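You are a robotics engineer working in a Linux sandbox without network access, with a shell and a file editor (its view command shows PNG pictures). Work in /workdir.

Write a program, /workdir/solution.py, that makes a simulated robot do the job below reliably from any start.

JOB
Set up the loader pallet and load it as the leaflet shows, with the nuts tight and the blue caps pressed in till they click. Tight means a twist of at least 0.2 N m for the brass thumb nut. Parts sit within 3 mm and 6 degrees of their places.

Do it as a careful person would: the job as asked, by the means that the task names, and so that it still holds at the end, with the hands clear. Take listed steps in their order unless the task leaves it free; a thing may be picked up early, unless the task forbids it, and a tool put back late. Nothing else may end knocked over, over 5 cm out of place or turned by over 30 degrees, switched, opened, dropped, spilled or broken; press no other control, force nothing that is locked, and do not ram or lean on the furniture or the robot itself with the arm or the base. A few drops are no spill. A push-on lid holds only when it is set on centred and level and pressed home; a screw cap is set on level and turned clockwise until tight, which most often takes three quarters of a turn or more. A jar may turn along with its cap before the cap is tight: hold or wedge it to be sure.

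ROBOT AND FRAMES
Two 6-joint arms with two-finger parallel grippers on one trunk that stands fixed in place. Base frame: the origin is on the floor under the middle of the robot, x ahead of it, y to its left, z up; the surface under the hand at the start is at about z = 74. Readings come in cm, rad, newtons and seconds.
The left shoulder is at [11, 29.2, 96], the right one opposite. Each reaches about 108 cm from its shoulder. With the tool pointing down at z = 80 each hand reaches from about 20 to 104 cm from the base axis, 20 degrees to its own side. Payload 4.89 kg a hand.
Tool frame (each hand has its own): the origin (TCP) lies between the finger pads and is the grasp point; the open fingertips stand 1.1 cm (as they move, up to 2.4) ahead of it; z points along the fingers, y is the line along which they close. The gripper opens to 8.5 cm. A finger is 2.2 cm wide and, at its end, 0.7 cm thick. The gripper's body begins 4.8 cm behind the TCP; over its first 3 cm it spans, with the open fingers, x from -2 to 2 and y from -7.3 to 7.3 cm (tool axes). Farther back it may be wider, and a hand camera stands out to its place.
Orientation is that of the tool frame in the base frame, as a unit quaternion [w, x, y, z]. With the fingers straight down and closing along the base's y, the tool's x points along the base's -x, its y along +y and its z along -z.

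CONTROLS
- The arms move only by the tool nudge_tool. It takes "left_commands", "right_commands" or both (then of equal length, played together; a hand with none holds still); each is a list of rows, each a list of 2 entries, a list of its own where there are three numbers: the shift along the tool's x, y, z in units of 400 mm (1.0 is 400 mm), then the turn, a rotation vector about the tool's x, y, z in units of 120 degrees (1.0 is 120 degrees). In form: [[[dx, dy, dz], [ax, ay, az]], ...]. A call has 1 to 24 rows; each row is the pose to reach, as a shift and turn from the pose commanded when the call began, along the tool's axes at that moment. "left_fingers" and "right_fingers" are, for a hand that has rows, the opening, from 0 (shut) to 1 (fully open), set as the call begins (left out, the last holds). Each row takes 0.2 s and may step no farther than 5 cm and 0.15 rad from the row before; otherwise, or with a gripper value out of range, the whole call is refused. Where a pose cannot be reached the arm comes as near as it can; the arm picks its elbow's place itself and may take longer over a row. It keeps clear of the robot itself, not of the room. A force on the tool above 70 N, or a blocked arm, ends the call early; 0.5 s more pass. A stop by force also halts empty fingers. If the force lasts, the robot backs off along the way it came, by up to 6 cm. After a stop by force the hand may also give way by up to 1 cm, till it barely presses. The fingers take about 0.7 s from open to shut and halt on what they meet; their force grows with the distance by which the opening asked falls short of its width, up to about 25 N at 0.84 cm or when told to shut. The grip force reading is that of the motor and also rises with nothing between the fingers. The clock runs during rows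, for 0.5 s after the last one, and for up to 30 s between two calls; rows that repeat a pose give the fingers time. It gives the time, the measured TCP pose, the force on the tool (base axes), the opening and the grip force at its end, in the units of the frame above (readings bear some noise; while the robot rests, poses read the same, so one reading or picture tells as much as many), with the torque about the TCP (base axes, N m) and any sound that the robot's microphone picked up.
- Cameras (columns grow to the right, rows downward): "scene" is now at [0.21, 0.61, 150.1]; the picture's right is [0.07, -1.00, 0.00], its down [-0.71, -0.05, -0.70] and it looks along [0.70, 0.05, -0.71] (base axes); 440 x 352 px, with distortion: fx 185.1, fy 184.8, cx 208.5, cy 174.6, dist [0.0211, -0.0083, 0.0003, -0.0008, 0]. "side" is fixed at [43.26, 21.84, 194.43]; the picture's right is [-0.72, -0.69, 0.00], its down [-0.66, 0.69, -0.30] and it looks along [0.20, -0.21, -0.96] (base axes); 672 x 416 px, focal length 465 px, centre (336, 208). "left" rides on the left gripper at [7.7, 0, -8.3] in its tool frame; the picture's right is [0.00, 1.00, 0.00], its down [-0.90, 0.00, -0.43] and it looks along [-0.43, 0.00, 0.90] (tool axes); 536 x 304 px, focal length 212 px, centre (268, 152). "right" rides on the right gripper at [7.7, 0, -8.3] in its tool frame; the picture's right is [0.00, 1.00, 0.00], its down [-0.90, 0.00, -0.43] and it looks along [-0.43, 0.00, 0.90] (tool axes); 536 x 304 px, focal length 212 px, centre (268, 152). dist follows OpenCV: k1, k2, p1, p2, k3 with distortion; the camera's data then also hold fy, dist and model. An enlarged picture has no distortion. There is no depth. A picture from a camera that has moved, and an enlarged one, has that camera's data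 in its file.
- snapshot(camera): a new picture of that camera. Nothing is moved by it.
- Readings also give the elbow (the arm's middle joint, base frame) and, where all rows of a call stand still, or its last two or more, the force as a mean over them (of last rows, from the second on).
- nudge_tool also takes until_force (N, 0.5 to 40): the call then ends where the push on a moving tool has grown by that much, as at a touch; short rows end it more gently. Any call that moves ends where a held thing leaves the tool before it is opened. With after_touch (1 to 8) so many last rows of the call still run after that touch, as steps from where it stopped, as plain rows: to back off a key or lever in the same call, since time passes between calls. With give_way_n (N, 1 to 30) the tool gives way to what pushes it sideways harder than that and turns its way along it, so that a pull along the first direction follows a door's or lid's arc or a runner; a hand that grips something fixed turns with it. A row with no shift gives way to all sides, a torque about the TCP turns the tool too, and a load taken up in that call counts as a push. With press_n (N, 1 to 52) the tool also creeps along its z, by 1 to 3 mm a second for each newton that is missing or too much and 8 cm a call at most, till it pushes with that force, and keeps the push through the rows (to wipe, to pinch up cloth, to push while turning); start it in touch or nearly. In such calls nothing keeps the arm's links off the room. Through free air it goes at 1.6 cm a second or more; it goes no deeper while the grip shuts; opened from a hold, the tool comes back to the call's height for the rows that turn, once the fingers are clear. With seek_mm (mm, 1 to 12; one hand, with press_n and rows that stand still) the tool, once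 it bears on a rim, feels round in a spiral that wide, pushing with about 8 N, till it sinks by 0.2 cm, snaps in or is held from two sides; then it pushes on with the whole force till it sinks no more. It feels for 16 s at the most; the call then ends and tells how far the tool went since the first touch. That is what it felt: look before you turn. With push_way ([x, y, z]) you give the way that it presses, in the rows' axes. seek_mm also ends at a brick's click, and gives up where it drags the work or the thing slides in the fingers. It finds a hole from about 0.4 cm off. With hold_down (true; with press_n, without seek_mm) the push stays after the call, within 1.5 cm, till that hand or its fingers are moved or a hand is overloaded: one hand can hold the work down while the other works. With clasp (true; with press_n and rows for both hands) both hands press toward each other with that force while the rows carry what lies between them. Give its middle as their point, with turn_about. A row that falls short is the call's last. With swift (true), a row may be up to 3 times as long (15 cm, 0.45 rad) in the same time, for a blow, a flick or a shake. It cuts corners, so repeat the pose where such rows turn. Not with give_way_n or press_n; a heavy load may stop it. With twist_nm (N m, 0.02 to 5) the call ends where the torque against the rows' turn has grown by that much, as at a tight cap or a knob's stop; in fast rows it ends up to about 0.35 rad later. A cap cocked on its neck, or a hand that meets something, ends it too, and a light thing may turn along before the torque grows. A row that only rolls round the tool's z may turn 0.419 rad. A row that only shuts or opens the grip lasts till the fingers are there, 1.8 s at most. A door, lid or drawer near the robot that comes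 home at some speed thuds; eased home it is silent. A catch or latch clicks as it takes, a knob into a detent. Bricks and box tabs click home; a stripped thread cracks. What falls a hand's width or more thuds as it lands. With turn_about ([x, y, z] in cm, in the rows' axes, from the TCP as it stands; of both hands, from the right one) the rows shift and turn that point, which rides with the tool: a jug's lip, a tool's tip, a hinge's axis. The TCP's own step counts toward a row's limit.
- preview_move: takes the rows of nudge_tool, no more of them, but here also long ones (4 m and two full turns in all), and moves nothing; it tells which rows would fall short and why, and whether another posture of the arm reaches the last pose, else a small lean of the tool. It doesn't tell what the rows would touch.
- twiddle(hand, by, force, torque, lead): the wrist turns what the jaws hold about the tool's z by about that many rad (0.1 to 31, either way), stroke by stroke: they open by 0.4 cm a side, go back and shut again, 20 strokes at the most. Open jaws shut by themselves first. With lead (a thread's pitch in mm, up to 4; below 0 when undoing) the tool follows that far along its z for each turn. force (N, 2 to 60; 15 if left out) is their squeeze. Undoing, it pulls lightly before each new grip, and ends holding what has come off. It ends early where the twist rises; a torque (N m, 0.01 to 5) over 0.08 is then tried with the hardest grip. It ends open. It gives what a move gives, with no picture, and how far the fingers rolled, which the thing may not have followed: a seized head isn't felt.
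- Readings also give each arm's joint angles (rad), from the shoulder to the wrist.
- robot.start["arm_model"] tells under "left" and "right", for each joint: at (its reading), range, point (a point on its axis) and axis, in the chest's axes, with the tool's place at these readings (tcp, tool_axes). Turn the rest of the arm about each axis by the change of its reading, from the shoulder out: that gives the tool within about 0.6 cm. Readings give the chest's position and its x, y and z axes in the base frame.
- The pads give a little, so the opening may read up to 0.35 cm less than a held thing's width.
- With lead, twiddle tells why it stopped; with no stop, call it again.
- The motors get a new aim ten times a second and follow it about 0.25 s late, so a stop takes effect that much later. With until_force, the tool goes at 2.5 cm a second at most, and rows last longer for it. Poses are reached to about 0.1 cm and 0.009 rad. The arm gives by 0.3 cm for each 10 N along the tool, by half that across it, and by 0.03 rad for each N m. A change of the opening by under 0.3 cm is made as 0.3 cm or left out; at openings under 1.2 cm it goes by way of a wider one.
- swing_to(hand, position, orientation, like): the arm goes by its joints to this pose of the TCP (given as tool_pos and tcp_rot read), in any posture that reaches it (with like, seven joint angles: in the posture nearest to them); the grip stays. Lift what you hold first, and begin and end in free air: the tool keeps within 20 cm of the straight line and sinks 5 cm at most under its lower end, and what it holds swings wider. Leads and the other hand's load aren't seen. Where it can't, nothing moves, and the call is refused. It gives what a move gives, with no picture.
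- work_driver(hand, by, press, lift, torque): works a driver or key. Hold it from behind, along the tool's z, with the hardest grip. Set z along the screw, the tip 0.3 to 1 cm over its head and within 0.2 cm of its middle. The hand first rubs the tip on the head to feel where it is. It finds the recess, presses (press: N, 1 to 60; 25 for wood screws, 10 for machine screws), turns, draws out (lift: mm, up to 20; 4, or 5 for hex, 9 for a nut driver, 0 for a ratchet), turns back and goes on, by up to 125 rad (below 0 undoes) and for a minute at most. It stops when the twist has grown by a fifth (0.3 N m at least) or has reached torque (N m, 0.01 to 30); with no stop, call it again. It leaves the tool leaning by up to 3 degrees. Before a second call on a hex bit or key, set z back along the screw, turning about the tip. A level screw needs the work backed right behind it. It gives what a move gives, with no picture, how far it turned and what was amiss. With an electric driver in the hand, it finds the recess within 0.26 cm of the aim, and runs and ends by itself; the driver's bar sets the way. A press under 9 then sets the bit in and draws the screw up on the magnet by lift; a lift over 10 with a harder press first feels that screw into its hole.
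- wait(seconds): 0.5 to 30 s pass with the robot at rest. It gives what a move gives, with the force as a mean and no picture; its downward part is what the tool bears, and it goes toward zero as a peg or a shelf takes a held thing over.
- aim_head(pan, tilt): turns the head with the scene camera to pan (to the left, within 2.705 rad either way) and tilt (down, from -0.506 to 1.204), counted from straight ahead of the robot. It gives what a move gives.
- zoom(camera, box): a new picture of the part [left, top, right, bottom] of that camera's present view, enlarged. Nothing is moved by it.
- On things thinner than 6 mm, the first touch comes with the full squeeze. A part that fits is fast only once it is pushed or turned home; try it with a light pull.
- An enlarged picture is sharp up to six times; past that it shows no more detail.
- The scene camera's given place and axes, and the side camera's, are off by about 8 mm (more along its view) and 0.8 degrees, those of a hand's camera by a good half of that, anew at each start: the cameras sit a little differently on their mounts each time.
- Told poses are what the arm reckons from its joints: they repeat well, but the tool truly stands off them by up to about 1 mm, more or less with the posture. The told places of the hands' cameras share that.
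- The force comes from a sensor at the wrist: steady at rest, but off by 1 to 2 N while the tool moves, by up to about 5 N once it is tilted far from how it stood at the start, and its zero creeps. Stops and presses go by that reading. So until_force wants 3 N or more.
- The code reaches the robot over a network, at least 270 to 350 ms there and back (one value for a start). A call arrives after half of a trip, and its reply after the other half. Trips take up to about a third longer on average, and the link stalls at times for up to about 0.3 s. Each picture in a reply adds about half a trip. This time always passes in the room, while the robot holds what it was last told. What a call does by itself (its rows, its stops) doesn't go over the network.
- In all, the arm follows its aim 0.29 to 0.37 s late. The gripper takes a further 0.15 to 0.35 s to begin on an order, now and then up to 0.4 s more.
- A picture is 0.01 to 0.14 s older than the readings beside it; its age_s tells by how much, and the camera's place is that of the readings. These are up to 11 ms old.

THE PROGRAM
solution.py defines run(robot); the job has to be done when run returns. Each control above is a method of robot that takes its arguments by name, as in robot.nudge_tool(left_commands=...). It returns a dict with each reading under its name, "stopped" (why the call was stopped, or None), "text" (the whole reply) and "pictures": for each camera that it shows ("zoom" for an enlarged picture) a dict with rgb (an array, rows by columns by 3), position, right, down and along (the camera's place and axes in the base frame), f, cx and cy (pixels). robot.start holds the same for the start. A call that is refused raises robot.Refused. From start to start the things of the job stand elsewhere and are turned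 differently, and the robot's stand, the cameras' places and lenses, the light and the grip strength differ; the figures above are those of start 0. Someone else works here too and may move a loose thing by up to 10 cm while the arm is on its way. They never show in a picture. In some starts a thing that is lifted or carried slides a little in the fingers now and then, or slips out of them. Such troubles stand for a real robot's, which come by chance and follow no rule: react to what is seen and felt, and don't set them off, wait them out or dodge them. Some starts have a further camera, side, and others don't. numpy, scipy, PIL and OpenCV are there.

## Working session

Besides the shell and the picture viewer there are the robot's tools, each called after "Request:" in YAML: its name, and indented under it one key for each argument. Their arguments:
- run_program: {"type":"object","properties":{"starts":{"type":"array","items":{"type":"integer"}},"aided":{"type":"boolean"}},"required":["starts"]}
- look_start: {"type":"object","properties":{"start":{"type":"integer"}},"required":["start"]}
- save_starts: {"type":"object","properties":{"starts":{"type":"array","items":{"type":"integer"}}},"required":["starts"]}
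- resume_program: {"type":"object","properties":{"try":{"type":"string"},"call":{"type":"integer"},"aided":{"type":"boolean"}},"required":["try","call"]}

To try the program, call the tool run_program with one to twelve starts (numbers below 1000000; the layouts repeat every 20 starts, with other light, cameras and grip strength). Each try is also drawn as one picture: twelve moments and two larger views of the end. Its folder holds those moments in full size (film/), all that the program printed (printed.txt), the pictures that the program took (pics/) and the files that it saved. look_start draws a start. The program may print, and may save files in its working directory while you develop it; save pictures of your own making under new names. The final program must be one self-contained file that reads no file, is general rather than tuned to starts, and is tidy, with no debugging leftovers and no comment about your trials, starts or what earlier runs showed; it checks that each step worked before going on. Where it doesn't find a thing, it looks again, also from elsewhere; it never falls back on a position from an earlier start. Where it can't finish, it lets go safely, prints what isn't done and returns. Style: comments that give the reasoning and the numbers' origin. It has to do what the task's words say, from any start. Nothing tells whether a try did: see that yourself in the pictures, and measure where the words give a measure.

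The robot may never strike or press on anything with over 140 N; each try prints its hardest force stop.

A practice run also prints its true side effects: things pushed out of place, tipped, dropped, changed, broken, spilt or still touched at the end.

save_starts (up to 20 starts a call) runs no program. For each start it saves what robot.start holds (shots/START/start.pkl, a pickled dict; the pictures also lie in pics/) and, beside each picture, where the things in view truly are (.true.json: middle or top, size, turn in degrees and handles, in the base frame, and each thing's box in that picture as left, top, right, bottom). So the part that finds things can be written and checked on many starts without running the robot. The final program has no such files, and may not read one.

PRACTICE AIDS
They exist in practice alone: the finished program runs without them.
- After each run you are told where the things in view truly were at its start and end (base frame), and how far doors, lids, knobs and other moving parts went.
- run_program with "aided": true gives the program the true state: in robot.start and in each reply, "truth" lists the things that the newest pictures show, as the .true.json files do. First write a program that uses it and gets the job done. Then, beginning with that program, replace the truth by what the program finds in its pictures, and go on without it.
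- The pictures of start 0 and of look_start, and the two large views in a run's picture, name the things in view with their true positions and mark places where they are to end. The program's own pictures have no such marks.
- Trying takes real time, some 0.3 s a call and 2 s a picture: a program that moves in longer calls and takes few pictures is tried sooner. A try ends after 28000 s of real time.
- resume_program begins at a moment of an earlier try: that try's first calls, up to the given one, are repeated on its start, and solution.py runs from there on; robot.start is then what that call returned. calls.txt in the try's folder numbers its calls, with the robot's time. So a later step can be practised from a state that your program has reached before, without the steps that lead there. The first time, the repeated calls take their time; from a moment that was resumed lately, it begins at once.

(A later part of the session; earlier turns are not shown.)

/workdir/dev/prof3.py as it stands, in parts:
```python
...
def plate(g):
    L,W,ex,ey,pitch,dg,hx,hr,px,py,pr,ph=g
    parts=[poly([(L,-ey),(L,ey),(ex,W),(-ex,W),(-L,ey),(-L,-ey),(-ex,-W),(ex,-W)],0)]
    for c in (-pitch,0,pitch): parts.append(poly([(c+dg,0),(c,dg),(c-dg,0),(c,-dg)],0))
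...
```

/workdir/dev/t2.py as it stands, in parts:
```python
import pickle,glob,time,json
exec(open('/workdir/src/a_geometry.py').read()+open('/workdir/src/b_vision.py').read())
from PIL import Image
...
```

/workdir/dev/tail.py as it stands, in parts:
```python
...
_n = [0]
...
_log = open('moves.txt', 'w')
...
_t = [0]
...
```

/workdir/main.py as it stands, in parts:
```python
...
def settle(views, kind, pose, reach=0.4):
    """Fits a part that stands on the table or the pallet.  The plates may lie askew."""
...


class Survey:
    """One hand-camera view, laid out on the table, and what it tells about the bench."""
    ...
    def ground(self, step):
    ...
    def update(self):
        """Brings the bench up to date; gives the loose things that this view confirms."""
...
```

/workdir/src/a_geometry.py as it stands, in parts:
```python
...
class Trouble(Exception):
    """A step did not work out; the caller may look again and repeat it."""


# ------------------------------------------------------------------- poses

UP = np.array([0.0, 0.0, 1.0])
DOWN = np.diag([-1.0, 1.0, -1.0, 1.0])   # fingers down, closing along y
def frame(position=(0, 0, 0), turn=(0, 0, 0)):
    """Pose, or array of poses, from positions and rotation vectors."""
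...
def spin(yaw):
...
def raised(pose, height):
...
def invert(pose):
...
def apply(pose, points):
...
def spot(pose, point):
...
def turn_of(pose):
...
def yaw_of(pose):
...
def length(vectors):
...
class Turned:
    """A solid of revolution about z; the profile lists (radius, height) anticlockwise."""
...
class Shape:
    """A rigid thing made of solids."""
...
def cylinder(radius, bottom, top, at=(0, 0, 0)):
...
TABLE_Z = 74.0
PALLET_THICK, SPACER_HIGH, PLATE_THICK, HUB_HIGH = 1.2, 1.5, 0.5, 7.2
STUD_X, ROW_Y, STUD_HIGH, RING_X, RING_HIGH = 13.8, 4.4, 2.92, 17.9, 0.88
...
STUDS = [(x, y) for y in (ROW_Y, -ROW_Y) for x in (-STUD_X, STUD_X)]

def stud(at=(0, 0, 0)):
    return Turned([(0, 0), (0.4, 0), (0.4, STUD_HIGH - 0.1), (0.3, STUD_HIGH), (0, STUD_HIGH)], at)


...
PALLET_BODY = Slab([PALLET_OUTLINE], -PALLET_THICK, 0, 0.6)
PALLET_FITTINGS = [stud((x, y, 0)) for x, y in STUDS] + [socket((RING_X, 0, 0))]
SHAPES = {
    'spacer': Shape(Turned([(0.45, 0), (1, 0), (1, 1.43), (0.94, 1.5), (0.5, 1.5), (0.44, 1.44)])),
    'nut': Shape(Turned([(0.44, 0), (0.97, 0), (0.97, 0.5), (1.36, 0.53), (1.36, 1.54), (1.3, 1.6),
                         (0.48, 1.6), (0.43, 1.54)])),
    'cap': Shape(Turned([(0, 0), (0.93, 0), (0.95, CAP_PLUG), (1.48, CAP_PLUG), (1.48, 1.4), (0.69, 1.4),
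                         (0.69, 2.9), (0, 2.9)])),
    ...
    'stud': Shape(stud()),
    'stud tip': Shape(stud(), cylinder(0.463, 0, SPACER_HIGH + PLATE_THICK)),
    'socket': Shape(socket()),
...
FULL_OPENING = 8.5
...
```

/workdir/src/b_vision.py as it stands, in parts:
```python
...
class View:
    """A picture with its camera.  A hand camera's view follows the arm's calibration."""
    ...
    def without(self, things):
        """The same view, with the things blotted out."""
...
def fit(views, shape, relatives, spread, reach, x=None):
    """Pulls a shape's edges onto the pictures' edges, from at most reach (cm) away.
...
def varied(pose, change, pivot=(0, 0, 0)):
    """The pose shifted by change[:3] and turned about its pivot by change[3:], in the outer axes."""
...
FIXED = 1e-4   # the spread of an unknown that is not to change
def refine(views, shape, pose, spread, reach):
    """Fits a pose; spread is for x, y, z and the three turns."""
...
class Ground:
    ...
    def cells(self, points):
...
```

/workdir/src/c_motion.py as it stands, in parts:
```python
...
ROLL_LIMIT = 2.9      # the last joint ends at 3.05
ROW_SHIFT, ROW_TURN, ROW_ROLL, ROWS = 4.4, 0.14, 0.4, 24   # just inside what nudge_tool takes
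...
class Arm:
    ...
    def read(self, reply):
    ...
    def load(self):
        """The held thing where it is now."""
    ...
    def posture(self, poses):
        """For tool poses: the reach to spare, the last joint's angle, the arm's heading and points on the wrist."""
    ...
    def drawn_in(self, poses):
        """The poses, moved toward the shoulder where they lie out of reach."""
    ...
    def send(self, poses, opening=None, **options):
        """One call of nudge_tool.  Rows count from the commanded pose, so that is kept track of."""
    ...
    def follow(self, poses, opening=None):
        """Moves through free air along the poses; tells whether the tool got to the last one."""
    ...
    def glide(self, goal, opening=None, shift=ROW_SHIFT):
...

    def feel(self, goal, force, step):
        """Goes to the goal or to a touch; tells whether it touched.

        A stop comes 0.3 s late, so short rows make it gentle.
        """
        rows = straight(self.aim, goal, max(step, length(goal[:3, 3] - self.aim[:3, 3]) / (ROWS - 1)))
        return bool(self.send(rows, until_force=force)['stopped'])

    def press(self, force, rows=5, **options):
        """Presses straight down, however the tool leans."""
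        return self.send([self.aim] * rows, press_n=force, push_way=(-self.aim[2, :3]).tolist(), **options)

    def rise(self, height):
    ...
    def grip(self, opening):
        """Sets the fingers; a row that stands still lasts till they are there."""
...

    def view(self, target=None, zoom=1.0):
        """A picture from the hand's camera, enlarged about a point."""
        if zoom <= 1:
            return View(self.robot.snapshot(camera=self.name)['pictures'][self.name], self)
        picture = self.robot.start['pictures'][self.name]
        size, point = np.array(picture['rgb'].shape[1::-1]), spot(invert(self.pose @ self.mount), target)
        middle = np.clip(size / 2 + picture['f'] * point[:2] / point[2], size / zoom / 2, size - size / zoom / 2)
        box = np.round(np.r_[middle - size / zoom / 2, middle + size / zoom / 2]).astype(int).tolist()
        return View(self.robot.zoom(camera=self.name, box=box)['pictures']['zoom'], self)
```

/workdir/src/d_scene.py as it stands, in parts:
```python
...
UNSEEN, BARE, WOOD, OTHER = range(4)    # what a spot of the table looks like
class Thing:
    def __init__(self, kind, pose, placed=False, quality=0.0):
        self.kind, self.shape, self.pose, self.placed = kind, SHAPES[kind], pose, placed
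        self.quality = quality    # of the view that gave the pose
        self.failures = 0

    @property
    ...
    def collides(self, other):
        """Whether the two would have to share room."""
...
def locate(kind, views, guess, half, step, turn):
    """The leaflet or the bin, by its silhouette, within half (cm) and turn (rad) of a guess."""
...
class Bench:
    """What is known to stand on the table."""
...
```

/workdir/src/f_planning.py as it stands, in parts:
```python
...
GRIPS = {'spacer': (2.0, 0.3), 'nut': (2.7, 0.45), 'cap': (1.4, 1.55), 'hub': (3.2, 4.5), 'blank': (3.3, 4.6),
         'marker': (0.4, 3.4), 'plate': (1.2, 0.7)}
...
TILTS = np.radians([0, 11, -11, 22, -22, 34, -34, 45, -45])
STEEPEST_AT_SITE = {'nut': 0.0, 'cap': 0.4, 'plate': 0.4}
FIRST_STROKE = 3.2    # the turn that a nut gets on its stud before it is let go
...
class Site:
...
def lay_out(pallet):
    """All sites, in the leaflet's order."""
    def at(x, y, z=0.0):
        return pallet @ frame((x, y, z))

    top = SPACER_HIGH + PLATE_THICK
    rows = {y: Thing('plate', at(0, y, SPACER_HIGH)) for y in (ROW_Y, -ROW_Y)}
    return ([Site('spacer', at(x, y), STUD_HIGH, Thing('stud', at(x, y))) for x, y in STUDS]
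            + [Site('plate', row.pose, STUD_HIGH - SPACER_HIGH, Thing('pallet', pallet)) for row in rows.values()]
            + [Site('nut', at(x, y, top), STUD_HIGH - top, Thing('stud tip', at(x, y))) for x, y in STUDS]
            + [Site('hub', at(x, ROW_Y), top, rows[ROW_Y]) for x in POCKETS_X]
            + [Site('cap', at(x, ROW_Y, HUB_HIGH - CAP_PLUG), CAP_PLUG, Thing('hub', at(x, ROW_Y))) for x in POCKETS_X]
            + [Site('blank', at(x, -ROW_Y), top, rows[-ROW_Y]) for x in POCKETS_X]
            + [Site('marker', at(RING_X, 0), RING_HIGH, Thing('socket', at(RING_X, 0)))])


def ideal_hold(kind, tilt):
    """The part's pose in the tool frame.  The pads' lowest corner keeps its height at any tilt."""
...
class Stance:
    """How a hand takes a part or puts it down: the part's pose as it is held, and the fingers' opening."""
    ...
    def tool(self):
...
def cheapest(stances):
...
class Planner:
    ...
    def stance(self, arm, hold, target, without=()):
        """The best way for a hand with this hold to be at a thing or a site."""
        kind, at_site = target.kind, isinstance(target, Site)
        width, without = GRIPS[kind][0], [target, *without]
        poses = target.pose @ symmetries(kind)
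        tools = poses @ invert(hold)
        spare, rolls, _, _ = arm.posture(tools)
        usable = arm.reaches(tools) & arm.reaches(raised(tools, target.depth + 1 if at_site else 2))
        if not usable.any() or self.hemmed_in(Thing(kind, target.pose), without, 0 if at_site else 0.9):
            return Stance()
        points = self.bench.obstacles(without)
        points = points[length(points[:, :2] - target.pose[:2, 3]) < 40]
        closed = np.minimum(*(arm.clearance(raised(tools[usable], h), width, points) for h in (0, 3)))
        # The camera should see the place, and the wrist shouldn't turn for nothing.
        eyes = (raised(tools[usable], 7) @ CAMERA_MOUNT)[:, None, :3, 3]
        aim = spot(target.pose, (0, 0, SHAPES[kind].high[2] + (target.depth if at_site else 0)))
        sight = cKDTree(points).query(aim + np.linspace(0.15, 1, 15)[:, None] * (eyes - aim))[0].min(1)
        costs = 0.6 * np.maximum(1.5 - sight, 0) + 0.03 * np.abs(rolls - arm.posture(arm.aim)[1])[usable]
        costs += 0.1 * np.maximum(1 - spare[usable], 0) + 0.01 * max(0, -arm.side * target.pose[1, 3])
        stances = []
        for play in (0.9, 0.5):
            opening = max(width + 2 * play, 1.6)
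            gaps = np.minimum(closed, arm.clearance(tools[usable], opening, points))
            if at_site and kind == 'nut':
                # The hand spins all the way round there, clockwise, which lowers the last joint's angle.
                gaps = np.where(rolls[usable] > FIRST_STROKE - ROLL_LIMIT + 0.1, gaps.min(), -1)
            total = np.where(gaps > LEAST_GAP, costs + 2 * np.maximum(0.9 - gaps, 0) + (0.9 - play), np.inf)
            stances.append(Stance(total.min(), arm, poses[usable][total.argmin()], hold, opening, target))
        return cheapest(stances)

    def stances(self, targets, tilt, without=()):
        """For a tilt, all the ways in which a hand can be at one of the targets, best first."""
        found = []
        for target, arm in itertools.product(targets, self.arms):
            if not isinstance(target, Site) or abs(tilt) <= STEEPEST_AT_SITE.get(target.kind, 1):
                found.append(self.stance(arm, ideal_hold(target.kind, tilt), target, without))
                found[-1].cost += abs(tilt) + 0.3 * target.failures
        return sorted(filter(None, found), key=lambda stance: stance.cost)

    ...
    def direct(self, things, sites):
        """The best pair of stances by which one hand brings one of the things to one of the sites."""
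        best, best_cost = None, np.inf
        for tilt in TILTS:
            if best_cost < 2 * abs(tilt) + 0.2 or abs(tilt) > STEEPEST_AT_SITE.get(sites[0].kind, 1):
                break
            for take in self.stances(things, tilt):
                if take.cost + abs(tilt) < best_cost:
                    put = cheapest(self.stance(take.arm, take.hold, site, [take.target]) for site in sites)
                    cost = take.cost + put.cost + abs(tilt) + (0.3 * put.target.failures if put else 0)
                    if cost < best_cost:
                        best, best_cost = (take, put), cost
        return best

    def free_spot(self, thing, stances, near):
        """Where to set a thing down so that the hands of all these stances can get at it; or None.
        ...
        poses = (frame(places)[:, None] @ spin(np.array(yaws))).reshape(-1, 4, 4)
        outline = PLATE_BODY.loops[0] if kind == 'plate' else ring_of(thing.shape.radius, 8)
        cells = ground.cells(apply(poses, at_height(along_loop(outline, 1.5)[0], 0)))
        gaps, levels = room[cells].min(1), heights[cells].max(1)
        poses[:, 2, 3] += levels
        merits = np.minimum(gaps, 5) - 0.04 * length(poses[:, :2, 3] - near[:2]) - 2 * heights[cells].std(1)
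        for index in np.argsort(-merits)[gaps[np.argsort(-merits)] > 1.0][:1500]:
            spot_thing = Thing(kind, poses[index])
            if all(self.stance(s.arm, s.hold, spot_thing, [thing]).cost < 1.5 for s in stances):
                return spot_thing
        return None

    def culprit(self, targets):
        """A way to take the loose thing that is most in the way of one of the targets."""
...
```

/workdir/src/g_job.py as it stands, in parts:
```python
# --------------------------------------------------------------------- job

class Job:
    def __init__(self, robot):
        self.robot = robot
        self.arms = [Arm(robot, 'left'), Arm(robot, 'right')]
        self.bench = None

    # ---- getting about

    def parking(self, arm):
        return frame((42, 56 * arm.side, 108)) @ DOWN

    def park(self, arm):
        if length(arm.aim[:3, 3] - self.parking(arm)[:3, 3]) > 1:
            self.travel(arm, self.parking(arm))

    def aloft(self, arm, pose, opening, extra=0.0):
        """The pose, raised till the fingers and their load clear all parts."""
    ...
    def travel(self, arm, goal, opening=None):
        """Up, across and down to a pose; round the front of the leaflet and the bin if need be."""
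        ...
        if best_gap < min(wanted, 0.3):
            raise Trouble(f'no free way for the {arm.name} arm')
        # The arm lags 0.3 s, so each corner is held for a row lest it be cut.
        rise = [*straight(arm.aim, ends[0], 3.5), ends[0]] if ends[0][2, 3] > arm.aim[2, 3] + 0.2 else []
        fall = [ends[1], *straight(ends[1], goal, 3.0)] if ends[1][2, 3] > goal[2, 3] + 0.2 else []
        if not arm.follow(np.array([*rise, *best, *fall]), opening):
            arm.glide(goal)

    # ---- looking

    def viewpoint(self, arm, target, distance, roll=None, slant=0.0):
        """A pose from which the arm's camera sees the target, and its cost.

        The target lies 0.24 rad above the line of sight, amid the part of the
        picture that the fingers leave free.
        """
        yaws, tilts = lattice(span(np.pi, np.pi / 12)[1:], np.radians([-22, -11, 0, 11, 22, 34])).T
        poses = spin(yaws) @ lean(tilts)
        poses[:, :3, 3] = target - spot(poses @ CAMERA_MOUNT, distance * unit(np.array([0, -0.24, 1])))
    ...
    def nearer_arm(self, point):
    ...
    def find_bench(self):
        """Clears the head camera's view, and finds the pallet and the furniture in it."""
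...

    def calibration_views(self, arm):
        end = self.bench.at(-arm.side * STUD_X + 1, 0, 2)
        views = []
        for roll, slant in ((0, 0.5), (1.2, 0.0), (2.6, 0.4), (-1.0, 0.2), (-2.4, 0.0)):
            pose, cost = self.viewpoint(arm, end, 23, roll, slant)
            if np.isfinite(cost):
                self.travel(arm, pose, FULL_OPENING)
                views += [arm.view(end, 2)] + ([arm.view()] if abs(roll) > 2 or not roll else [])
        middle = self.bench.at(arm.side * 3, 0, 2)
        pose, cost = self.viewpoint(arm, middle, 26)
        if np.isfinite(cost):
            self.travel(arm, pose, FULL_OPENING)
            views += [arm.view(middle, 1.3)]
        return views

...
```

```bash
cd /workdir && git add -A src dev >/dev/null 2>&1; git commit -qm "before the job layer" >/dev/null 2>&1
python3 - <<'E'
import re
p='src/c_motion.py'; s=open(p).read()
old=s[s.index('    def feel(self'):s.index('    def press(self')]
new='''    def feel(self, goal, force, step):
        """Goes straight up or down to the goal, or to a touch; tells whether it touched.

        A stop comes 0.3 s late, so short rows make it gentle.
        """
        height = self.aim[2, 3] - goal[2, 3]
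        count = int(np.clip(abs(height) / step + 1, 1, ROWS))
        rows = raised(goal, np.linspace(height, 0, count + 1)[1:])
        return bool(self.send(self.drawn_in(rows), until_force=force)['stopped'])

'''
s=s.replace(old,new)
old=s[s.index('    def view(self'):]
new='''    def view(self, points=None, zoom=1.0):
        """A picture from the hand's camera, enlarged by zoom or till the points just fit in."""
        picture = self.robot.start['pictures'][self.name]
        size = np.array(picture['rgb'].shape[1::-1])
        if points is not None:
            inside = apply(invert(self.pose @ self.mount), np.reshape(points, (-1, 3)))
            pixels = size / 2 + picture['f'] * inside[:, :2] / np.maximum(inside[:, 2:], 1)
            zoom = min(zoom, *(size / (np.ptp(pixels, axis=0) + 30)))
        if zoom < 1.1:
            return View(self.robot.snapshot(camera=self.name)['pictures'][self.name], self)
        half = size / zoom / 2
        middle = np.clip((pixels.min(0) + pixels.max(0)) / 2, half, size - half)
        box = np.round(np.r_[middle - half, middle + half]).astype(int).tolist()
        return View(self.robot.zoom(camera=self.name, box=box)['pictures']['zoom'], self)
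'''
s=s.replace(old,new)
open(p,'w').write(s)

p='src/a_geometry.py'; s=open(p).read()
s=s.replace('''def stud(at=(0, 0, 0)):
    return Turned([(0, 0), (0.4, 0), (0.4, STUD_HIGH - 0.1), (0.3, STUD_HIGH), (0, STUD_HIGH)], at)
''','''def stud(at=(0, 0, 0), bottom=0.0):
    return Turned([(0, bottom), (0.4, bottom), (0.4, STUD_HIGH - 0.1), (0.3, STUD_HIGH), (0, STUD_HIGH)], at)


def spacer(at=(0, 0, 0)):
    return Turned([(0.45, 0), (1, 0), (1, 1.43), (0.94, 1.5), (0.5, 1.5), (0.44, 1.44)], at)
''')
s=s.replace("""    'spacer': Shape(Turned([(0.45, 0), (1, 0), (1, 1.43), (0.94, 1.5), (0.5, 1.5), (0.44, 1.44)])),""","""    'spacer': Shape(spacer()),""")
s=s.replace("""    'stud tip': Shape(stud(), cylinder(0.463, 0, SPACER_HIGH + PLATE_THICK)),""","""    'stud tip': Shape(stud(bottom=SPACER_HIGH + PLATE_THICK)),
    'spaced pallet': Shape(PALLET_BODY, *PALLET_FITTINGS, *[spacer((x, y, 0)) for x, y in STUDS]),""")
open(p,'w').write(s)

p='src/f_planning.py'; s=open(p).read()
s=s.replace("Thing('pallet', pallet)) for row","Thing('spaced pallet', pallet)) for row")
s=s.replace("STEEPEST_AT_SITE = {'nut': 0.0,","STEEPEST_AT_SITE = {'nut': 0.15,")
s=s.replace("""        if not usable.any() or self.hemmed_in""","""        usable &= -tools[:, 2, 2] > np.cos(STEEPEST_AT_SITE.get(kind, 0.9) if at_site else 1.1)
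        if not usable.any() or self.hemmed_in""")
s=s.replace("""            if not isinstance(target, Site) or abs(tilt) <= STEEPEST_AT_SITE.get(target.kind, 1):
                found.append(self.stance(arm, ideal_hold(target.kind, tilt), target, without))
                found[-1].cost += abs(tilt) + 0.3 * target.failures
""","""            found.append(self.stance(arm, ideal_hold(target.kind, tilt), target, without))
            found[-1].cost += abs(tilt)
""")
s=s.replace("""        costs += 0.1 * np.maximum(1 - spare[usable], 0) + 0.01 * max(0, -arm.side * target.pose[1, 3])
""","""        costs += 0.1 * np.maximum(1 - spare[usable], 0) + 0.01 * max(0, -arm.side * target.pose[1, 3])
        costs += 0.3 * target.failures
""")
s=s.replace("cost = take.cost + put.cost + abs(tilt) + (0.3 * put.target.failures if put else 0)","cost = take.cost + put.cost + abs(tilt)")
s=s.replace("if all(self.stance(s.arm, s.hold, spot_thing, [thing]).cost < 1.5 for s in stances):","if all(self.stance(s.arm, s.hold, spot_thing, [thing]).cost < 1.5 for s in stances):")
open(p,'w').write(s)

p='src/g_job.py'; s=open(p).read()
s=s.replace('''# --------------------------------------------------------------------- job

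class Job:
    def __init__''','''# ----------------------------------------------- getting about and looking

class Rig:
    """Both arms over the bench.  One works at a time, while the other waits at its side."""

    def __init__''')
s=s.replace("    # ---- getting about\n\n","").replace("    # ---- looking\n\n","")
s=s[:s.index('    def calibration_views')]+'''    def calibration_views(self, arm, shift):
        """Views from all round the pallet's end.  Each arm takes the far one, which it can circle more freely."""
        end = self.bench.at(-arm.side * STUD_X + 1, 0, 2)
        views = []
        for roll, slant in ((0, 0.5), (1.2, 0.0), (2.6, 0.4), (-1.0, 0.2), (-2.4, 0.0)):
            pose, cost = self.viewpoint(arm, end, 23 + 8 * shift, roll + shift, slant)
            if np.isfinite(cost):
                self.travel(arm, pose, FULL_OPENING)
                views += [arm.view(end, 2)] + ([arm.view()] if abs(roll) > 2 or not roll else [])
        middle = self.bench.at(arm.side * 3, 0, 2)
        pose, cost = self.viewpoint(arm, middle, 26 + 8 * shift)
        if np.isfinite(cost):
            self.travel(arm, pose, FULL_OPENING)
            views += [arm.view(middle, 1.3)]
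        return views

    def calibrate(self, arm):
        """Calibrates a hand's camera; gives the pallet's pose and the views."""
        for shift in (0, 0.5, -0.3):
            views = self.calibration_views(arm, shift)
            pallet, score = calibrate(arm, views, self.bench.pallet.pose)
            if score > 0.58:    # a right fit gives 0.66 or more
                return pallet, views
        raise Trouble(f'the {arm.name} camera does not show the pallet clearly')

    def look(self, target, arm=None, distance=36, roll=None, slant=0.0):
        """Surveys the table round a point: one wide picture, and one enlarged for the small parts."""
        first = arm or self.nearer_arm(target)
        for arm in sorted(self.arms, key=lambda other: other is not first):
            pose, cost = self.viewpoint(arm, target, distance, roll, slant)
            if np.isfinite(cost):
                self.travel(arm, pose, FULL_OPENING)
                for zoom in (1, 2):
                    Survey(arm.view(target, zoom), self.bench).update()
                return

    def survey_spots(self, arm, shift=0.0):
        """Points that cover an arm's half of the table; an enlarged picture takes in 45 by 26 cm."""
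        spots = np.array([(0, 12), (23, 12), (46, 12), (46, -12), (23, -12)]) + (shift, 0.5 * shift)
        return [self.bench.at(*(-arm.side * point), 0) for point in spots]

    def prepare(self):
        """Finds the bench, calibrates both hand cameras on the pallet and maps the parts."""
        self.find_bench()
        for arm in self.arms:
            pallet, views = self.calibrate(arm)
            if arm is self.arms[0]:
                # The head camera is a centimetre or two off, for the furniture as for the pallet.
                shift = frame(pallet[:3, 3] - self.bench.pallet.pose[:3, 3])
                wide = [view for view in views if view.focal < 1.1 * min(other.focal for other in views)]
                self.bench = Bench(pallet, [Thing(thing.kind, locate(thing.kind, wide, shift @ thing.pose, 3.5, 0.5, 0.1), True)
                                            for thing in self.bench.furniture])
            for target in self.survey_spots(arm):
                self.look(target, arm)
'''
open('src/g_rig.py','w').write(s)
import os; os.remove(p)
E
cat > src/h_job.py <<'E'
# --------------------------------------------------------------------- job

PITCH = 0.125         # of the studs, M8
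NUT_PERCH = 0.7       # a nut rests this high over the plate before it is turned
TIGHT = 0.2           # N m, from the job
TOUCH = 4.0           # N; the reading wanders by up to 2 N in a move
SEATED = 0.25         # a part that ends higher than this stands on something


class Job(Rig):
    def __init__(self, robot):
        super().__init__(robot)
        self.sites, self.planner = [], None
        self.hints = []       # points round which something has changed
        self.searches = 0

    # ---- seeing a part in the fingers and at its site

    def check_grip(self, arm):
        """Raises Trouble if the fingers have lost their part."""
        if arm.held and abs(arm.opening - GRIPS[arm.held.kind][0]) > 0.35:
            self.hints.append(arm.load.middle * [1, 1, 0] + TABLE_Z * UP)
            kind, arm.held = arm.held.kind, None
            raise Trouble(f'a {kind} has left the fingers')

    def see_hold(self, arm, view):
        """Fits how the part lies in the fingers; it may have slid or swung between the pads."""
        shape, pivot = arm.held.shape, invert(arm.hold)[:3, 3]

        def fitted(start, spread, reach):
            return varied(start, fit([view], shape, lambda x: [invert(arm.mount) @ varied(start, x, pivot)], spread, reach), pivot)

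        def score(hold):
            return view.score(shape, view.tool @ hold)[0]

        steady = fitted(arm.hold, [0.3, 0.1, FIXED, FIXED, FIXED, 0.1 if arm.held.kind == 'plate' else FIXED], 0.3)
        loose = fitted(arm.hold, [0.5, 0.1, 0.5, 0.03, 0.1, 0.1 if arm.held.kind == 'plate' else FIXED], 0.5)
        self.debug_hold(arm, view, steady, loose, score(arm.hold), score(steady), score(loose))
        arm.hold = loose if arm.held.kind == 'plate' or score(loose) > score(steady) + 0.1 else steady

    def unhidden(self, view, site):
        """The view without the parts that stand round a site or hang over it."""
        around = [thing for thing in self.bench.things if thing.kind not in ('plate', 'spacer')
                  and length(thing.pose[:2, 3] - site.pose[:2, 3]) > 1]
        return view.without(around + ([view.arm.load] if view.arm.held else []))

    def see_site(self, view, site):
        """Where a site is in this view.  Part and mark share the camera's errors, so these cancel."""
        view, mark = self.unhidden(view, site), site.mark
        turn = 0.005 if mark.shape.radius > 5 else FIXED
        pose = refine([view], mark.shape, mark.pose, [0.15, 0.15, FIXED, FIXED, FIXED, turn], 0.3)
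        self.debug_site(view, site, pose)
        if view.score(mark.shape, pose)[0] < 0.4:
            return site.pose
        return pose @ invert(mark.pose) @ site.pose

    def see_placed(self, view, site):
        """The pose of the part that sits at a site, or None."""
        view, shape = self.unhidden(view, site), SHAPES[site.kind]
        pose = settle([view], site.kind, site.pose)
        error = invert(site.pose) @ pose
        self.debug_placed(view, site, pose)
        if view.score(shape, pose)[0] > 0.3 and length(error[:3, 3]) < 0.45 and length(turn_of(error)) < 0.1:
            return pose
        return None

    # ---- taking and letting go

    def hover(self, stance):
        """Goes over a stance, high enough for the camera to see past the fingers and their load."""
        arm, target = stance.arm, stance.target
        height = 8 if not arm.held else (target.depth if isinstance(target, Site) else 0) + 3.5
        opening = None if arm.held else stance.opening
        self.travel(arm, self.aloft(arm, raised(stance.tool, height), opening or arm.opening), opening)
        self.check_grip(arm)

    def is_over(self, stance):
        """Whether the hand can go straight down to the stance."""
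        arm = stance.arm
        above = arm.drawn_in(raised(stance.tool, arm.aim[2, 3] - stance.tool[2, 3]))
        return length(above[:3, 3] - arm.aim[:3, 3]) < 1.5 and length(turn_of(above @ invert(arm.aim))) < 0.12

    def pick(self, take):
        arm, thing = take.arm, take.target
        for _ in range(3):
            self.hover(take)
            thing.quality = 0    # this view comes last and is the nearest
            seen = Survey(arm.view(), self.bench).update()
            self.debug_pick(take, seen)
            if thing not in self.bench.things:
                self.hints.append(thing.pose[:3, 3])
                return
            take = self.planner.stance(arm, take.hold, thing)
            if not take:
                return
            if self.is_over(take):
                break
        else:
            raise Trouble(f'a {thing.kind} does not show where it stands')
        thing.failures += 1
        if arm.opening < take.opening - 0.3 or arm.opening > take.opening + 0.3:
            arm.grip(take.opening)
        if arm.feel(take.tool, TOUCH, 0.5):
            self.hints.append(thing.pose[:3, 3])
            raise Trouble(f'the fingers met something on their way to a {thing.kind}')
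        arm.grip(0)
        if abs(arm.opening - GRIPS[thing.kind][0]) > 0.3:
            arm.grip(take.opening)
            self.hints.append(thing.pose[:3, 3])
            raise Trouble(f'the fingers missed a {thing.kind}')
        thing.failures -= 1
        self.bench.things.remove(thing)
        arm.held, arm.hold = thing, take.hold.copy()
        arm.hold[[0, 2], 3] = (invert(arm.pose) @ take.pose)[[0, 2], 3]    # along y the pads centre it
        arm.rise(3)
        self.check_grip(arm)

    def let_go(self, arm, opening):
        thing, thing.pose = arm.held, arm.load.pose
        arm.grip(opening)
        arm.held = None
        self.bench.things.append(thing)
        return thing

    def set_aside(self, arm, sites):
        """Puts the held part down on a free spot; if it is due next, where a hand can take it on to its site."""
        thing, own = arm.held, Stance(0, arm, hold=arm.hold)
        put = self.planner.first([site for site in sites if site.kind == thing.kind])
        place = ((put and self.planner.free_spot(thing, [own, put], put.pose[:3, 3]))
                 or self.planner.free_spot(thing, [own], thing.pose[:3, 3]) or thing)
        stance = self.planner.stance(arm, arm.hold, place)
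        if stance:
            self.hover(stance)
            view = arm.view()
            self.see_hold(arm, view)
            Survey(view, self.bench).update()
            stance = self.planner.stance(arm, arm.hold, place)
        if not stance:
            raise Trouble(f'no room to put down a {thing.kind}')
        if not self.is_over(stance):
            self.hover(stance)
        if not arm.feel(raised(stance.tool, 1), TOUCH, 0.5):
            arm.feel(raised(stance.tool, -0.2), TOUCH, 0.2)
        self.check_grip(arm)
        if arm.load.pose[2, 3] > place.pose[2, 3] + 0.6:
            self.bench.surface[self.bench.ground.cells(place.points)] = OTHER
            raise Trouble(f'something is in the way under a {thing.kind}')
        if thing.kind == 'plate':
            self.hints.append(thing.pose[:3, 3])    # it may have hidden something
        self.let_go(arm, stance.opening).shifted = True
        arm.rise(3)

    # ---- fitting

    def insert(self, arm, site, pose):
        """Lowers the held part into its site; tells whether it has gone in."""
        def gap():
            self.check_grip(arm)
            return arm.load.pose[2, 3] - pose[2, 3] - perch

        perch = {'nut': NUT_PERCH, 'cap': 0.11}.get(site.kind, 0)   # a cap stands proud till it is pressed
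        goal = pose @ invert(arm.hold)
        if not arm.feel(raised(goal, site.depth + 0.5), TOUCH, 0.5):
            arm.feel(raised(goal, perch - 0.15), TOUCH + 1, 0.2)
        # A nut on the stud's rim is hardly higher than one on its middle, so it always feels round.
        if site.kind == 'nut' or SEATED < gap() < site.depth + 0.3:
            arm.press(8, seek_mm=3 if site.kind == 'nut' else 4)
            if gap() > SEATED:
                arm.feel(raised(arm.aim, -gap() - 0.15), TOUCH + 1, 0.2)
        self.debug_insert(arm, site, gap())
        return gap() < SEATED + (0.1 if site.kind == 'nut' else 0)

    def holds_fast(self, arm):
        """A light pull, less than a hub weighs."""
        start = arm.pose
        arm.glide(start)
        before = arm.force[2]
        arm.glide(raised(start, 0.22))
        fast = arm.force[2] < before - 2.5
        self.debug_pull(arm, before)
        arm.glide(start)
        return fast

    def click_in(self, arm):
        """A cap clicks at about 19 N."""
        for force in (28, 42):
            arm.press(force, 8)
            if 'snap' in arm.heard or 'click' in arm.heard:
                return True
        return self.holds_fast(arm)

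    def screw(self, arm, axis, angle, step, **options):
        """Turns the hand clockwise about an upright axis, sinking with the thread; gives the angle gone."""
        start, before = arm.aim, arm.posture(arm.pose)[1]
        angles = np.linspace(0, angle, int(np.ceil(abs(angle) / step)) + 1)[1:]
        rows = frame(axis - np.outer(np.maximum(angles, 0) * PITCH / (2 * np.pi), UP)) @ spin(-angles) @ frame(-axis) @ start
        for part in np.array_split(rows, (len(rows) - 1) // ROWS + 1):
            stopped = arm.send(part, **options)['stopped']
            if stopped:
                break
        return before - arm.posture(arm.pose)[1], stopped

    def start_nut(self, arm):
        """The first stroke, which takes the thread; tells whether it did."""
        self.screw(arm, arm.load.pose[:3, 3], FIRST_STROKE, ROW_TURN)
        return self.holds_fast(arm)

    def tighten(self, arm, site):
        """Spins a started nut down stroke by stroke, then measures the twist in small steps."""
        opening, end = GRIPS['nut'][0] + 1.0, ROLL_LIMIT - 0.15
        axis, hold = arm.load.pose[:3, 3], ideal_hold('nut', 0)
        nut = self.let_go(arm, opening)
        nut.placed, site.thing = True, nut
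        for _ in range(14):
            upright = frame(axis) @ spin(yaw_of(arm.aim @ DOWN)) @ invert(hold)
            arm.glide(upright)
            self.screw(arm, axis, arm.posture(upright)[1] - end, ROW_ROLL)
            zero = arm.twist
            arm.grip(0)
            if abs(arm.opening - GRIPS['nut'][0]) > 0.3:
                arm.grip(opening)
                return False
            near = axis[2] - site.pose[2, 3] < 0.2
            gone, stopped = self.screw(arm, axis, 2 * end - 0.4, ROW_ROLL / (2 if near else 1), twist_nm=0.12)
            axis = axis - gone * PITCH / (2 * np.pi) * UP
            twists = [0]
            while stopped and len(twists) < 12 and max(twists) < 1.5 * TIGHT:
                self.screw(arm, axis, 0.03, 0.03)
                twists.append(arm.twist - zero)
            self.debug_twist(axis, site, gone, twists)
            arm.grip(opening)
            if max(twists) > 1.2 * TIGHT:
                return True
        return False

    def place(self, put):
        arm, site = put.arm, put.target
        site.failures += 1
        for _ in range(3):
            self.hover(put)
            view = arm.view(np.vstack([arm.load.points, Thing(site.kind, site.pose).points]), 4)
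            self.see_hold(arm, view)
            put = self.planner.stance(arm, arm.hold, site)
            if not put:
                return
            if self.is_over(put):
                break
        else:
            raise Trouble(f'a {site.kind} keeps moving in the fingers')
        pose, arm.heard = self.see_site(view, site) @ invert(site.pose) @ put.pose, ''
        if not self.insert(arm, site, pose):
            raise Trouble(f'a {site.kind} did not go in')
        if site.kind == 'cap' and not self.click_in(arm):
            raise Trouble('a cap did not click')
        if site.kind == 'nut':
            if not self.start_nut(arm):
                raise Trouble('a nut did not take the thread')
            if not self.tighten(arm, site):
                print('a nut is not tight')
        else:
            site.thing = self.let_go(arm, put.opening)
        site.thing.placed, site.thing.pose = True, site.pose
        arm.rise(3)
        self.travel(arm, self.aloft(arm, raised(put.tool, 8), arm.opening))
        pose = self.see_placed(arm.view(site.thing.points, 3), site)
        if pose is None:
            print(f'a {site.kind} does not show at its site')
        elif site.kind == 'hub':
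            # The hub has 2 mm of play in its pocket, and its cap has to follow.
            for cap in self.sites:
                if cap.kind == 'cap' and cap.mark.collides(site.thing):
                    cap.pose, cap.mark.pose = pose @ invert(cap.mark.pose) @ cap.pose, pose

    # ---- the order of work

    def search(self, kind):
        """Looks for a part from other places, then under the plates."""
        self.searches += 1
        if self.searches > 6:
            raise Stuck(f'a {kind} is not to be found')
        plates = [plate for plate in self.bench.loose('plate') if not plate.shifted]
        if plates and self.searches > 1:
            # Small parts are laid out on the left, so the plate there is the likelier one.
            take = self.planner.first([max(plates, key=lambda plate: plate.pose[1, 3])])
            if take:
                return self.pick(take)
        for arm in self.arms:
            for target in self.survey_spots(arm, 9 * (-1) ** self.searches):
                self.look(target, arm, 30, slant=0.1 * self.searches)
                if self.bench.loose(kind):
                    return

    def step(self, sites):
        """One thing to do for these sites, which are all of the kind that is due."""
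        kind, planner = sites[0].kind, self.planner
        for arm in self.arms:
            self.check_grip(arm)
            if arm.held:
                put = cheapest(planner.stance(arm, arm.hold, site) for site in sites if arm.held.kind == kind)
                return self.place(put) if put else self.set_aside(arm, sites)
        if self.hints:
            return self.look(self.hints.pop(), distance=30)
        things = self.bench.loose(kind)
        if not things:
            return self.search(kind)
        plan = planner.direct(things, sites)
        take = plan[0] if plan else planner.first(things)
        if not plan and not (take and planner.first(sites, [take.target])):
            take = planner.culprit(sites if take else things)
        if not take:
            raise Stuck(f'no {kind} can be brought to its site')
        self.pick(take)

    def work(self):
        self.sites, self.planner = lay_out(self.bench.pallet.pose), Planner(self.bench, self.arms)
        troubles = 0
        for _ in range(150):
            waiting = [site for site in self.sites if not site.thing]
            if not waiting:
                return
            try:
                self.step([site for site in waiting if site.kind == waiting[0].kind])
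            except Trouble as trouble:
                print(trouble)
                troubles += 1
                if troubles > 4:
                    raise Stuck('too many troubles')


def run(robot):
    job = Job(robot)
    try:
        job.prepare()
        job.work()
    except (Trouble, Stuck, robot.Refused) as reason:
        print('gave up:', reason)
    for arm in job.arms:
        job.park(arm)
    print('not done:', [site.kind for site in job.sites if not site.thing])
E
python3 - <<'E'
p='/workdir/src/a_geometry.py'; s=open(p).read()
s=s.replace('''look again and repeat it."""
''','''look again and repeat it."""


class Stuck(Exception):
    """There is no way to go on."""
''')
open(p,'w').write(s)
p='/workdir/src/d_scene.py'; s=open(p).read()
s=s.replace("        self.failures = 0\n","        self.failures, self.shifted = 0, False\n")
open(p,'w').write(s)
E
cat >> dev/tail.py <<'E'
np.set_printoptions(suppress=True, precision=2, linewidth=200)
def _say(*a):
    _log.write('   # ' + ' '.join(str(x) for x in a) + '\n'); _log.flush()
def _d6(a, b, pivot=(0, 0, 0)):
    return np.r_[spot(b, pivot) - spot(a, pivot), np.degrees(turn_of(b @ invert(a)))].round(2)
def _dh(self, arm, view, steady, loose, *sc):
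    pv = invert(arm.hold)[:3, 3]
    _say('HOLD', view.tag, arm.held.kind, 'steady', _d6(arm.hold, steady, pv), 'loose', _d6(arm.hold, loose, pv), np.round(sc, 2))
Job.debug_hold = _dh
Job.debug_site = lambda self, view, site, pose: _say('SITE', view.tag, site.mark.kind, _d6(site.mark.pose, pose, spot(invert(site.mark.pose), site.pose[:3, 3])), np.round(view.score(site.mark.shape, pose), 2))
Job.debug_placed = lambda self, view, site, pose: _say('PLACED', view.tag, site.kind, _d6(site.pose, pose), np.round(view.score(SHAPES[site.kind], pose), 2))
Job.debug_pick = lambda self, take, seen: _say('PICK', take.target.kind, take.arm.name, 'cost %.2f' % take.cost, take.target.pose[:3, 3], 'shift', take.target.pose[:3, 3] - take.pose[:3, 3], 'seen', take.target in seen, 'kept', take.target in self.bench.things, ''.join(sorted(t.kind[0] for t in self.bench.loose())))
Job.debug_insert = lambda self, arm, site, gap: _say('INSERT', site.kind, 'gap %.2f' % gap, 'F', arm.force)
Job.debug_pull = lambda self, arm, before: _say('PULL', before, arm.force)
Job.debug_twist = lambda self, axis, site, gone, tw: _say('TWIST', 'h %.2f gone %.2f' % (axis[2] - site.pose[2, 3], gone), np.round(tw, 2))
_print = print
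def print(*a):
    _print('%.0f' % _t[0], *a); _say('PRINT', *a)
_ostep = Job.step
def _step(self, sites):
    st = dict(pallet=self.bench.pallet.pose, furniture=[(t.kind, t.pose) for t in self.bench.furniture], surface=self.bench.surface,
              things=[(t.kind, t.pose, t.placed, t.quality) for t in self.bench.things], mounts=[a.mount for a in self.arms])
    _pk.dump(st, open('state%03d.pk' % _n[0], 'wb'))
    _say('STEP', sites[0].kind, 'view', _n[0], 'cpu %.0f' % _time.process_time())
    return _ostep(self, sites)
Job.step = _step
_orun = run
def run(robot):
    try: _orun(robot)
    except Exception: _print(_tb.format_exc()[-900:])
E
dev/mk.sh && echo ok
```

```text
ok
```

Request:
run_program:
  starts: [3]

```text
start 3: the program ran to its end; ended at 835 s after 357 calls; force stops 0; side effects: none; picture: runs/014_start3/film.png
truly, at the start (base frame, cm): plate spacer middle [68.0, 17.9, 74.8], turned -39.0 degrees; plate spacer middle [55.1, 36.4, 74.8], turned -172.0 degrees; plate spacer middle [78.8, 42.0, 74.8], turned -46.0 degrees; plate spacer middle [76.4, 35.7, 74.8], turned -23.0 degrees; pocket plate middle [45.6, 11.6, 76.5], turned 80.0 degrees; pocket plate middle [47.7, -22.0, 76.5], turned -95.0 degrees; cast blank middle [47.5, 40.7, 77.7], turned 104.0 degrees; finished hub middle [75.8, -30.2, 77.6], turned -147.0 degrees; cast blank middle [70.4, 27.0, 77.7], turned -98.0 degrees; finished hub middle [78.4, -51.2, 77.6], turned 78.0 degrees; cast blank middle [59.4, 48.9, 77.7], turned -103.0 degrees; finished hub middle [52.3, -48.2, 77.6], turned -2.0 degrees; yellow lot marker middle [62.9, -46.7, 76.9], turned 180.0 degrees; brass thumb nut middle [73.8, 16.8, 74.8], turned 4.0 degrees; brass thumb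 nut middle [59.2, 29.3, 74.8], turned -104.0 degrees; brass thumb nut middle [59.5, 19.4, 74.8], turned 174.0 degrees
truly, at the end (base frame, cm): plate spacer middle [68.4, -17.8, 75.9], turned -21.0 degrees; plate spacer middle [59.5, -17.8, 75.9], turned 113.0 degrees; plate spacer middle [68.4, 9.8, 75.9], turned -62.0 degrees; plate spacer middle [59.6, 9.8, 75.9], turned -54.0 degrees; pocket plate middle [59.5, -4.0, 77.8], turned -90.0 degrees; pocket plate middle [68.4, -4.0, 77.8], turned -90.0 degrees; cast blank middle [47.5, 40.7, 77.7], turned 104.0 degrees; finished hub middle [75.8, -30.2, 77.6], turned -147.0 degrees; cast blank middle [70.4, 27.0, 77.7], turned -98.0 degrees; finished hub middle [78.4, -51.2, 77.6], turned 78.0 degrees; cast blank middle [59.4, 48.9, 77.7], turned -103.0 degrees; finished hub middle [52.3, -48.2, 77.6], turned -2.0 degrees; yellow lot marker middle [62.9, -46.7, 76.9], turned 180.0 degrees; brass thumb nut middle [59.6, -17.8, 78.0], turned -35.0 degrees; brass thumb nut middle [59.6, 9.8, 78.0], turned -136.0 degrees; brass thumb nut middle [68.4, 9.8, 78.0], turned -54.0 degrees
165 the fingers missed a spacer
187 the left arm was stopped: stopped in row 5 (left hand): the held thing left the tool; the commanded pose is now the measured one
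187 a spacer has left the fingers
832 the left arm was stopped: stopped in row 5 (left hand): the held thing left the tool; the commanded pose is now the measured one
832 a nut has left the fingers
832 gave up: too many troubles
835 not done: ['nut', 'hub', 'hub', 'hub', 'cap', 'cap', 'cap', 'blank', 'blank', 'blank', 'marker']
```

```bash
cd /workdir; grep -n "#" runs/014_start3/moves.txt | cut -c1-200 | head -130
```

```text
28:   # STEP spacer view 39 cpu 53
31:   # PICK spacer left cost 0.00 [76.32 35.7  74.  ] shift [ 0.    0.02 -0.  ] seen True kept True bbbccchhhmnnnnppssss
35:   # PRINT the fingers missed a spacer
36:   # STEP spacer view 40 cpu 55
38:   # STEP spacer view 42 cpu 58
40:   # PICK spacer left cost 0.00 [67.96 17.87 74.  ] shift [-0.01 -0.06 -0.  ] seen True kept True bbbccchhhmnnnnppssss
44:   # STEP spacer view 43 cpu 60
46:   # PRINT the left arm was stopped: stopped in row 5 (left hand): the held thing left the tool; the commanded pose is now the measured one
47:   # STEP spacer view 43 cpu 60
48:   # PRINT a spacer has left the fingers
49:   # STEP spacer view 43 cpu 60
51:   # STEP spacer view 45 cpu 62
53:   # PICK spacer left cost 0.00 [68.11 38.46 74.  ] shift [-0.04  0.06 -0.  ] seen True kept True bbbccchhhmnnnnppssss
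57:   # STEP spacer view 46 cpu 64
59:   # HOLD 046_place spacer steady [ 0.05 -0.02  0.   -0.   -0.    0.  ] loose [-0.01 -0.02  0.12  0.05 -1.43  0.  ] [0.67 0.75 0.77]
60:   # SITE 046_place stud [-0.04 -0.09 -0.    0.   -0.   -0.  ] [0.68 1.  ]
63:   # INSERT spacer gap 0.03 F [0.8 0.6 2.2]
67:   # PLACED 047_place spacer [-0.05 -0.05 -0.   -0.   -0.   -0.  ] [0.75 1.  ]
68:   # STEP spacer view 48 cpu 64
70:   # PICK spacer left cost 0.01 [54.99 36.44 74.  ] shift [-0.1   0.02 -0.  ] seen True kept True bbbccchhhmnnnnppsss
74:   # STEP spacer view 49 cpu 67
76:   # HOLD 049_place spacer steady [-0.08 -0.02  0.    0.   -0.    0.  ] loose [-0.18 -0.02  0.16  0.13 -1.33  0.  ] [0.54 0.81 0.87]
77:   # SITE 049_place stud [ 0.01 -0.01 -0.   -0.   -0.   -0.  ] [0.82 1.  ]
81:   # INSERT spacer gap 0.01 F [ 1.1  0.2 -0.2]
85:   # PLACED 050_place spacer [-0.02 -0.01  0.   -0.    0.   -0.  ] [0.71 1.  ]
86:   # STEP spacer view 51 cpu 68
88:   # PICK spacer left cost 0.09 [68.47 11.74 75.2 ] shift [ 0.01  0.01 -0.  ] seen True kept True bbbccchhhmnnnnppss
92:   # STEP spacer view 52 cpu 70
94:   # HOLD 052_place spacer steady [ 0.   -0.02  0.    0.   -0.   -0.  ] loose [-0.09 -0.02  0.15  0.11 -1.3  -0.  ] [0.79 0.79 0.83]
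95:   # SITE 052_place stud [-0.06 -0.04  0.   -0.   -0.   -0.  ] [0.8 1. ]
98:   # INSERT spacer gap 0.02 F [-0.2  1.2  2.6]
102:   # PLACED 053_place spacer [-0.04 -0.06 -0.   -0.    0.   -0.  ] [0.69 1.  ]
103:   # STEP spacer view 54 cpu 70
105:   # PICK spacer left cost 0.40 [78.77 41.93 74.  ] shift [-0.03  0.04  0.  ] seen True kept True bbbccchhhmnnnnpps
109:   # STEP spacer view 55 cpu 72
111:   # HOLD 055_place spacer steady [ 0.01 -0.02  0.    0.   -0.   -0.  ] loose [-0.08 -0.01  0.14  0.37 -0.75 -0.  ] [0.68 0.67 0.71]
112:   # SITE 055_place stud [-0.04 -0.03 -0.    0.   -0.    0.  ] [0.71 1.  ]
115:   # INSERT spacer gap -0.04 F [0.1 1.  1.1]
119:   # PLACED 056_place spacer [ 0.05 -0.02 -0.   -0.   -0.   -0.  ] [0.69 1.  ]
120:   # STEP plate view 57 cpu 72
123:   # PICK plate right cost 0.01 [ 47.6  -21.97  75.29] shift [-0.04  0.05  0.  ] seen True kept True bbbccchhhmnnnnpp
127:   # STEP plate view 58 cpu 75
129:   # HOLD 058_place plate steady [-0.02  0.02 -0.   -0.   -0.   -0.14] loose [ 0.01  0.01 -0.05  0.11 -0.15 -0.05] [0.85 0.85 0.87]
130:   # SITE 058_place spaced pallet [ 0.   -0.08  0.   -0.   -0.    0.15] [0.69 0.21]
133:   # INSERT plate gap -0.08 F [ 0.   0.1 -1.7]
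137:   # PLACED 059_place plate [ 0.03 -0.02 -0.1   0.07  0.12  0.19] [0.85 0.97]
138:   # STEP plate view 60 cpu 76
141:   # PICK plate left cost 0.05 [45.58 11.61 75.3 ] shift [ 0.05 -0.08 -0.  ] seen True kept True bbbccchhhmnnnnp
145:   # STEP plate view 61 cpu 79
147:   # HOLD 061_place plate steady [ 0.   -0.01 -0.    0.    0.    0.22] loose [-0.   -0.01 -0.04  0.06  0.16  0.26] [0.82 0.84 0.84]
149:   # HOLD 062_place plate steady [ 0.01 -0.03  0.    0.    0.   -2.12] loose [-0.03  0.    0.02  0.22  0.71 -2.12] [0.29 0.71 0.82]
150:   # SITE 062_place spaced pallet [-0.01 -0.05 -0.   -0.   -0.   -0.04] [0.45 0.37]
153:   # INSERT plate gap -0.07 F [ 0.6 -0.2 -1.1]
157:   # PLACED 063_place plate [-0.08 -0.05 -0.05 -0.13  0.15 -0.05] [0.88 0.99]
158:   # STEP nut view 64 cpu 80
160:   # PICK nut left cost 0.00 [59.5  19.39 74.  ] shift [ 0.01 -0.03 -0.  ] seen True kept True bbbccchhhmnnnn
164:   # STEP nut view 65 cpu 82
166:   # HOLD 065_place nut steady [ 0.04 -0.02  0.    0.   -0.    0.  ] loose [ 0.02 -0.02  0.06 -0.02 -0.97  0.  ] [0.5  0.55 0.56]
167:   # SITE 065_place stud tip [ 0.02 -0.06 -0.    0.   -0.    0.  ] [0.56 1.  ]
171:   # INSERT nut gap 0.02 F [ 1.   1.3 -0.5]
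175:   # PULL -0.5 [ 0.9  0.7 -8.4]
182:   # TWIST h 0.58 gone 5.10 [0]
188:   # TWIST h 0.47 gone 5.10 [0]
194:   # TWIST h 0.37 gone 5.10 [0]
200:   # TWIST h 0.27 gone 5.10 [0]
206:   # TWIST h 0.17 gone 5.10 [0]
213:   # TWIST h 0.07 gone 5.10 [0]
222:   # TWIST h -0.01 gone 3.97 [0.   0.27 0.31]
226:   # PLACED 066_place nut [ 0.   -0.05  0.    0.   -0.   -0.  ] [0.55 1.  ]
227:   # STEP nut view 67 cpu 83
229:   # PICK nut left cost 0.00 [59.21 29.29 74.  ] shift [ 0.01 -0.05 -0.  ] seen True kept True bbbccchhhmnnn
233:   # STEP nut view 68 cpu 84
235:   # HOLD 068_place nut steady [ 0.05 -0.03 -0.   -0.   -0.    0.  ] loose [ 0.05 -0.03  0.04 -0.04 -1.2   0.  ] [0.43 0.53 0.54]
236:   # SITE 068_place stud tip [ 0.02 -0.08 -0.    0.   -0.    0.  ] [0.69 1.  ]
240:   # INSERT nut gap 0.05 F [-0.9  0.5 -0.5]
244:   # PULL -0.3 [ 0.7  0.1 -5.6]
251:   # TWIST h 0.59 gone 5.10 [0]
257:   # TWIST h 0.48 gone 5.11 [0]
263:   # TWIST h 0.38 gone 5.10 [0]
269:   # TWIST h 0.28 gone 5.10 [0]
275:   # TWIST h 0.18 gone 5.10 [0]
282:   # TWIST h 0.08 gone 5.11 [0]
299:   # TWIST h -0.00 gone 3.98 [0.   0.1  0.11 0.15 0.15 0.17 0.21 0.2  0.22 0.26 0.31]
303:   # PLACED 069_place nut [-0.01 -0.04  0.    0.   -0.   -0.  ] [0.53 1.  ]
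304:   # STEP nut view 70 cpu 85
307:   # PICK nut right cost 0.17 [73.76 16.8  74.  ] shift [-0.02  0.04  0.  ] seen True kept True bbbccchhhmnn
311:   # STEP nut view 71 cpu 86
313:   # HOLD 071_place nut steady [ 0.05 -0.01 -0.    0.   -0.   -0.  ] loose [ 0.04 -0.01  0.08 -0.14 -1.84 -0.  ] [0.5  0.51 0.55]
314:   # SITE 071_place stud tip [ 0.05 -0.01 -0.    0.   -0.    0.  ] [0.76 1.  ]
318:   # INSERT nut gap 0.02 F [ 0.5 -1.6  0.9]
322:   # PULL 0.2 [ 1.   0.  -5.4]
329:   # TWIST h 0.58 gone 5.10 [0]
335:   # TWIST h 0.47 gone 5.10 [0]
341:   # TWIST h 0.37 gone 5.10 [0]
347:   # TWIST h 0.27 gone 5.10 [0]
353:   # TWIST h 0.17 gone 5.10 [0]
360:   # TWIST h 0.07 gone 5.10 [0]
370:   # TWIST h -0.01 gone 4.06 [0.   0.28 0.29 0.32]
374:   # PLACED 072_place nut [ 0.02 -0.01  0.    0.    0.   -0.01] [0.62 1.  ]
375:   # STEP nut view 73 cpu 86
378:   # PICK nut left cost 0.00 [53.68 31.02 74.  ] shift [ 0.02 -0.06 -0.  ] seen True kept True bbbccchhhmn
382:   # STEP nut view 74 cpu 87
384:   # PRINT the left arm was stopped: stopped in row 5 (left hand): the held thing left the tool; the commanded pose is now the measured one
385:   # STEP nut view 74 cpu 87
386:   # PRINT a nut has left the fingers
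387:   # PRINT gave up: too many troubles
389:   # PRINT not done: ['nut', 'hub', 'hub', 'hub', 'cap', 'cap', 'cap', 'blank', 'blank', 'blank', 'marker']
```

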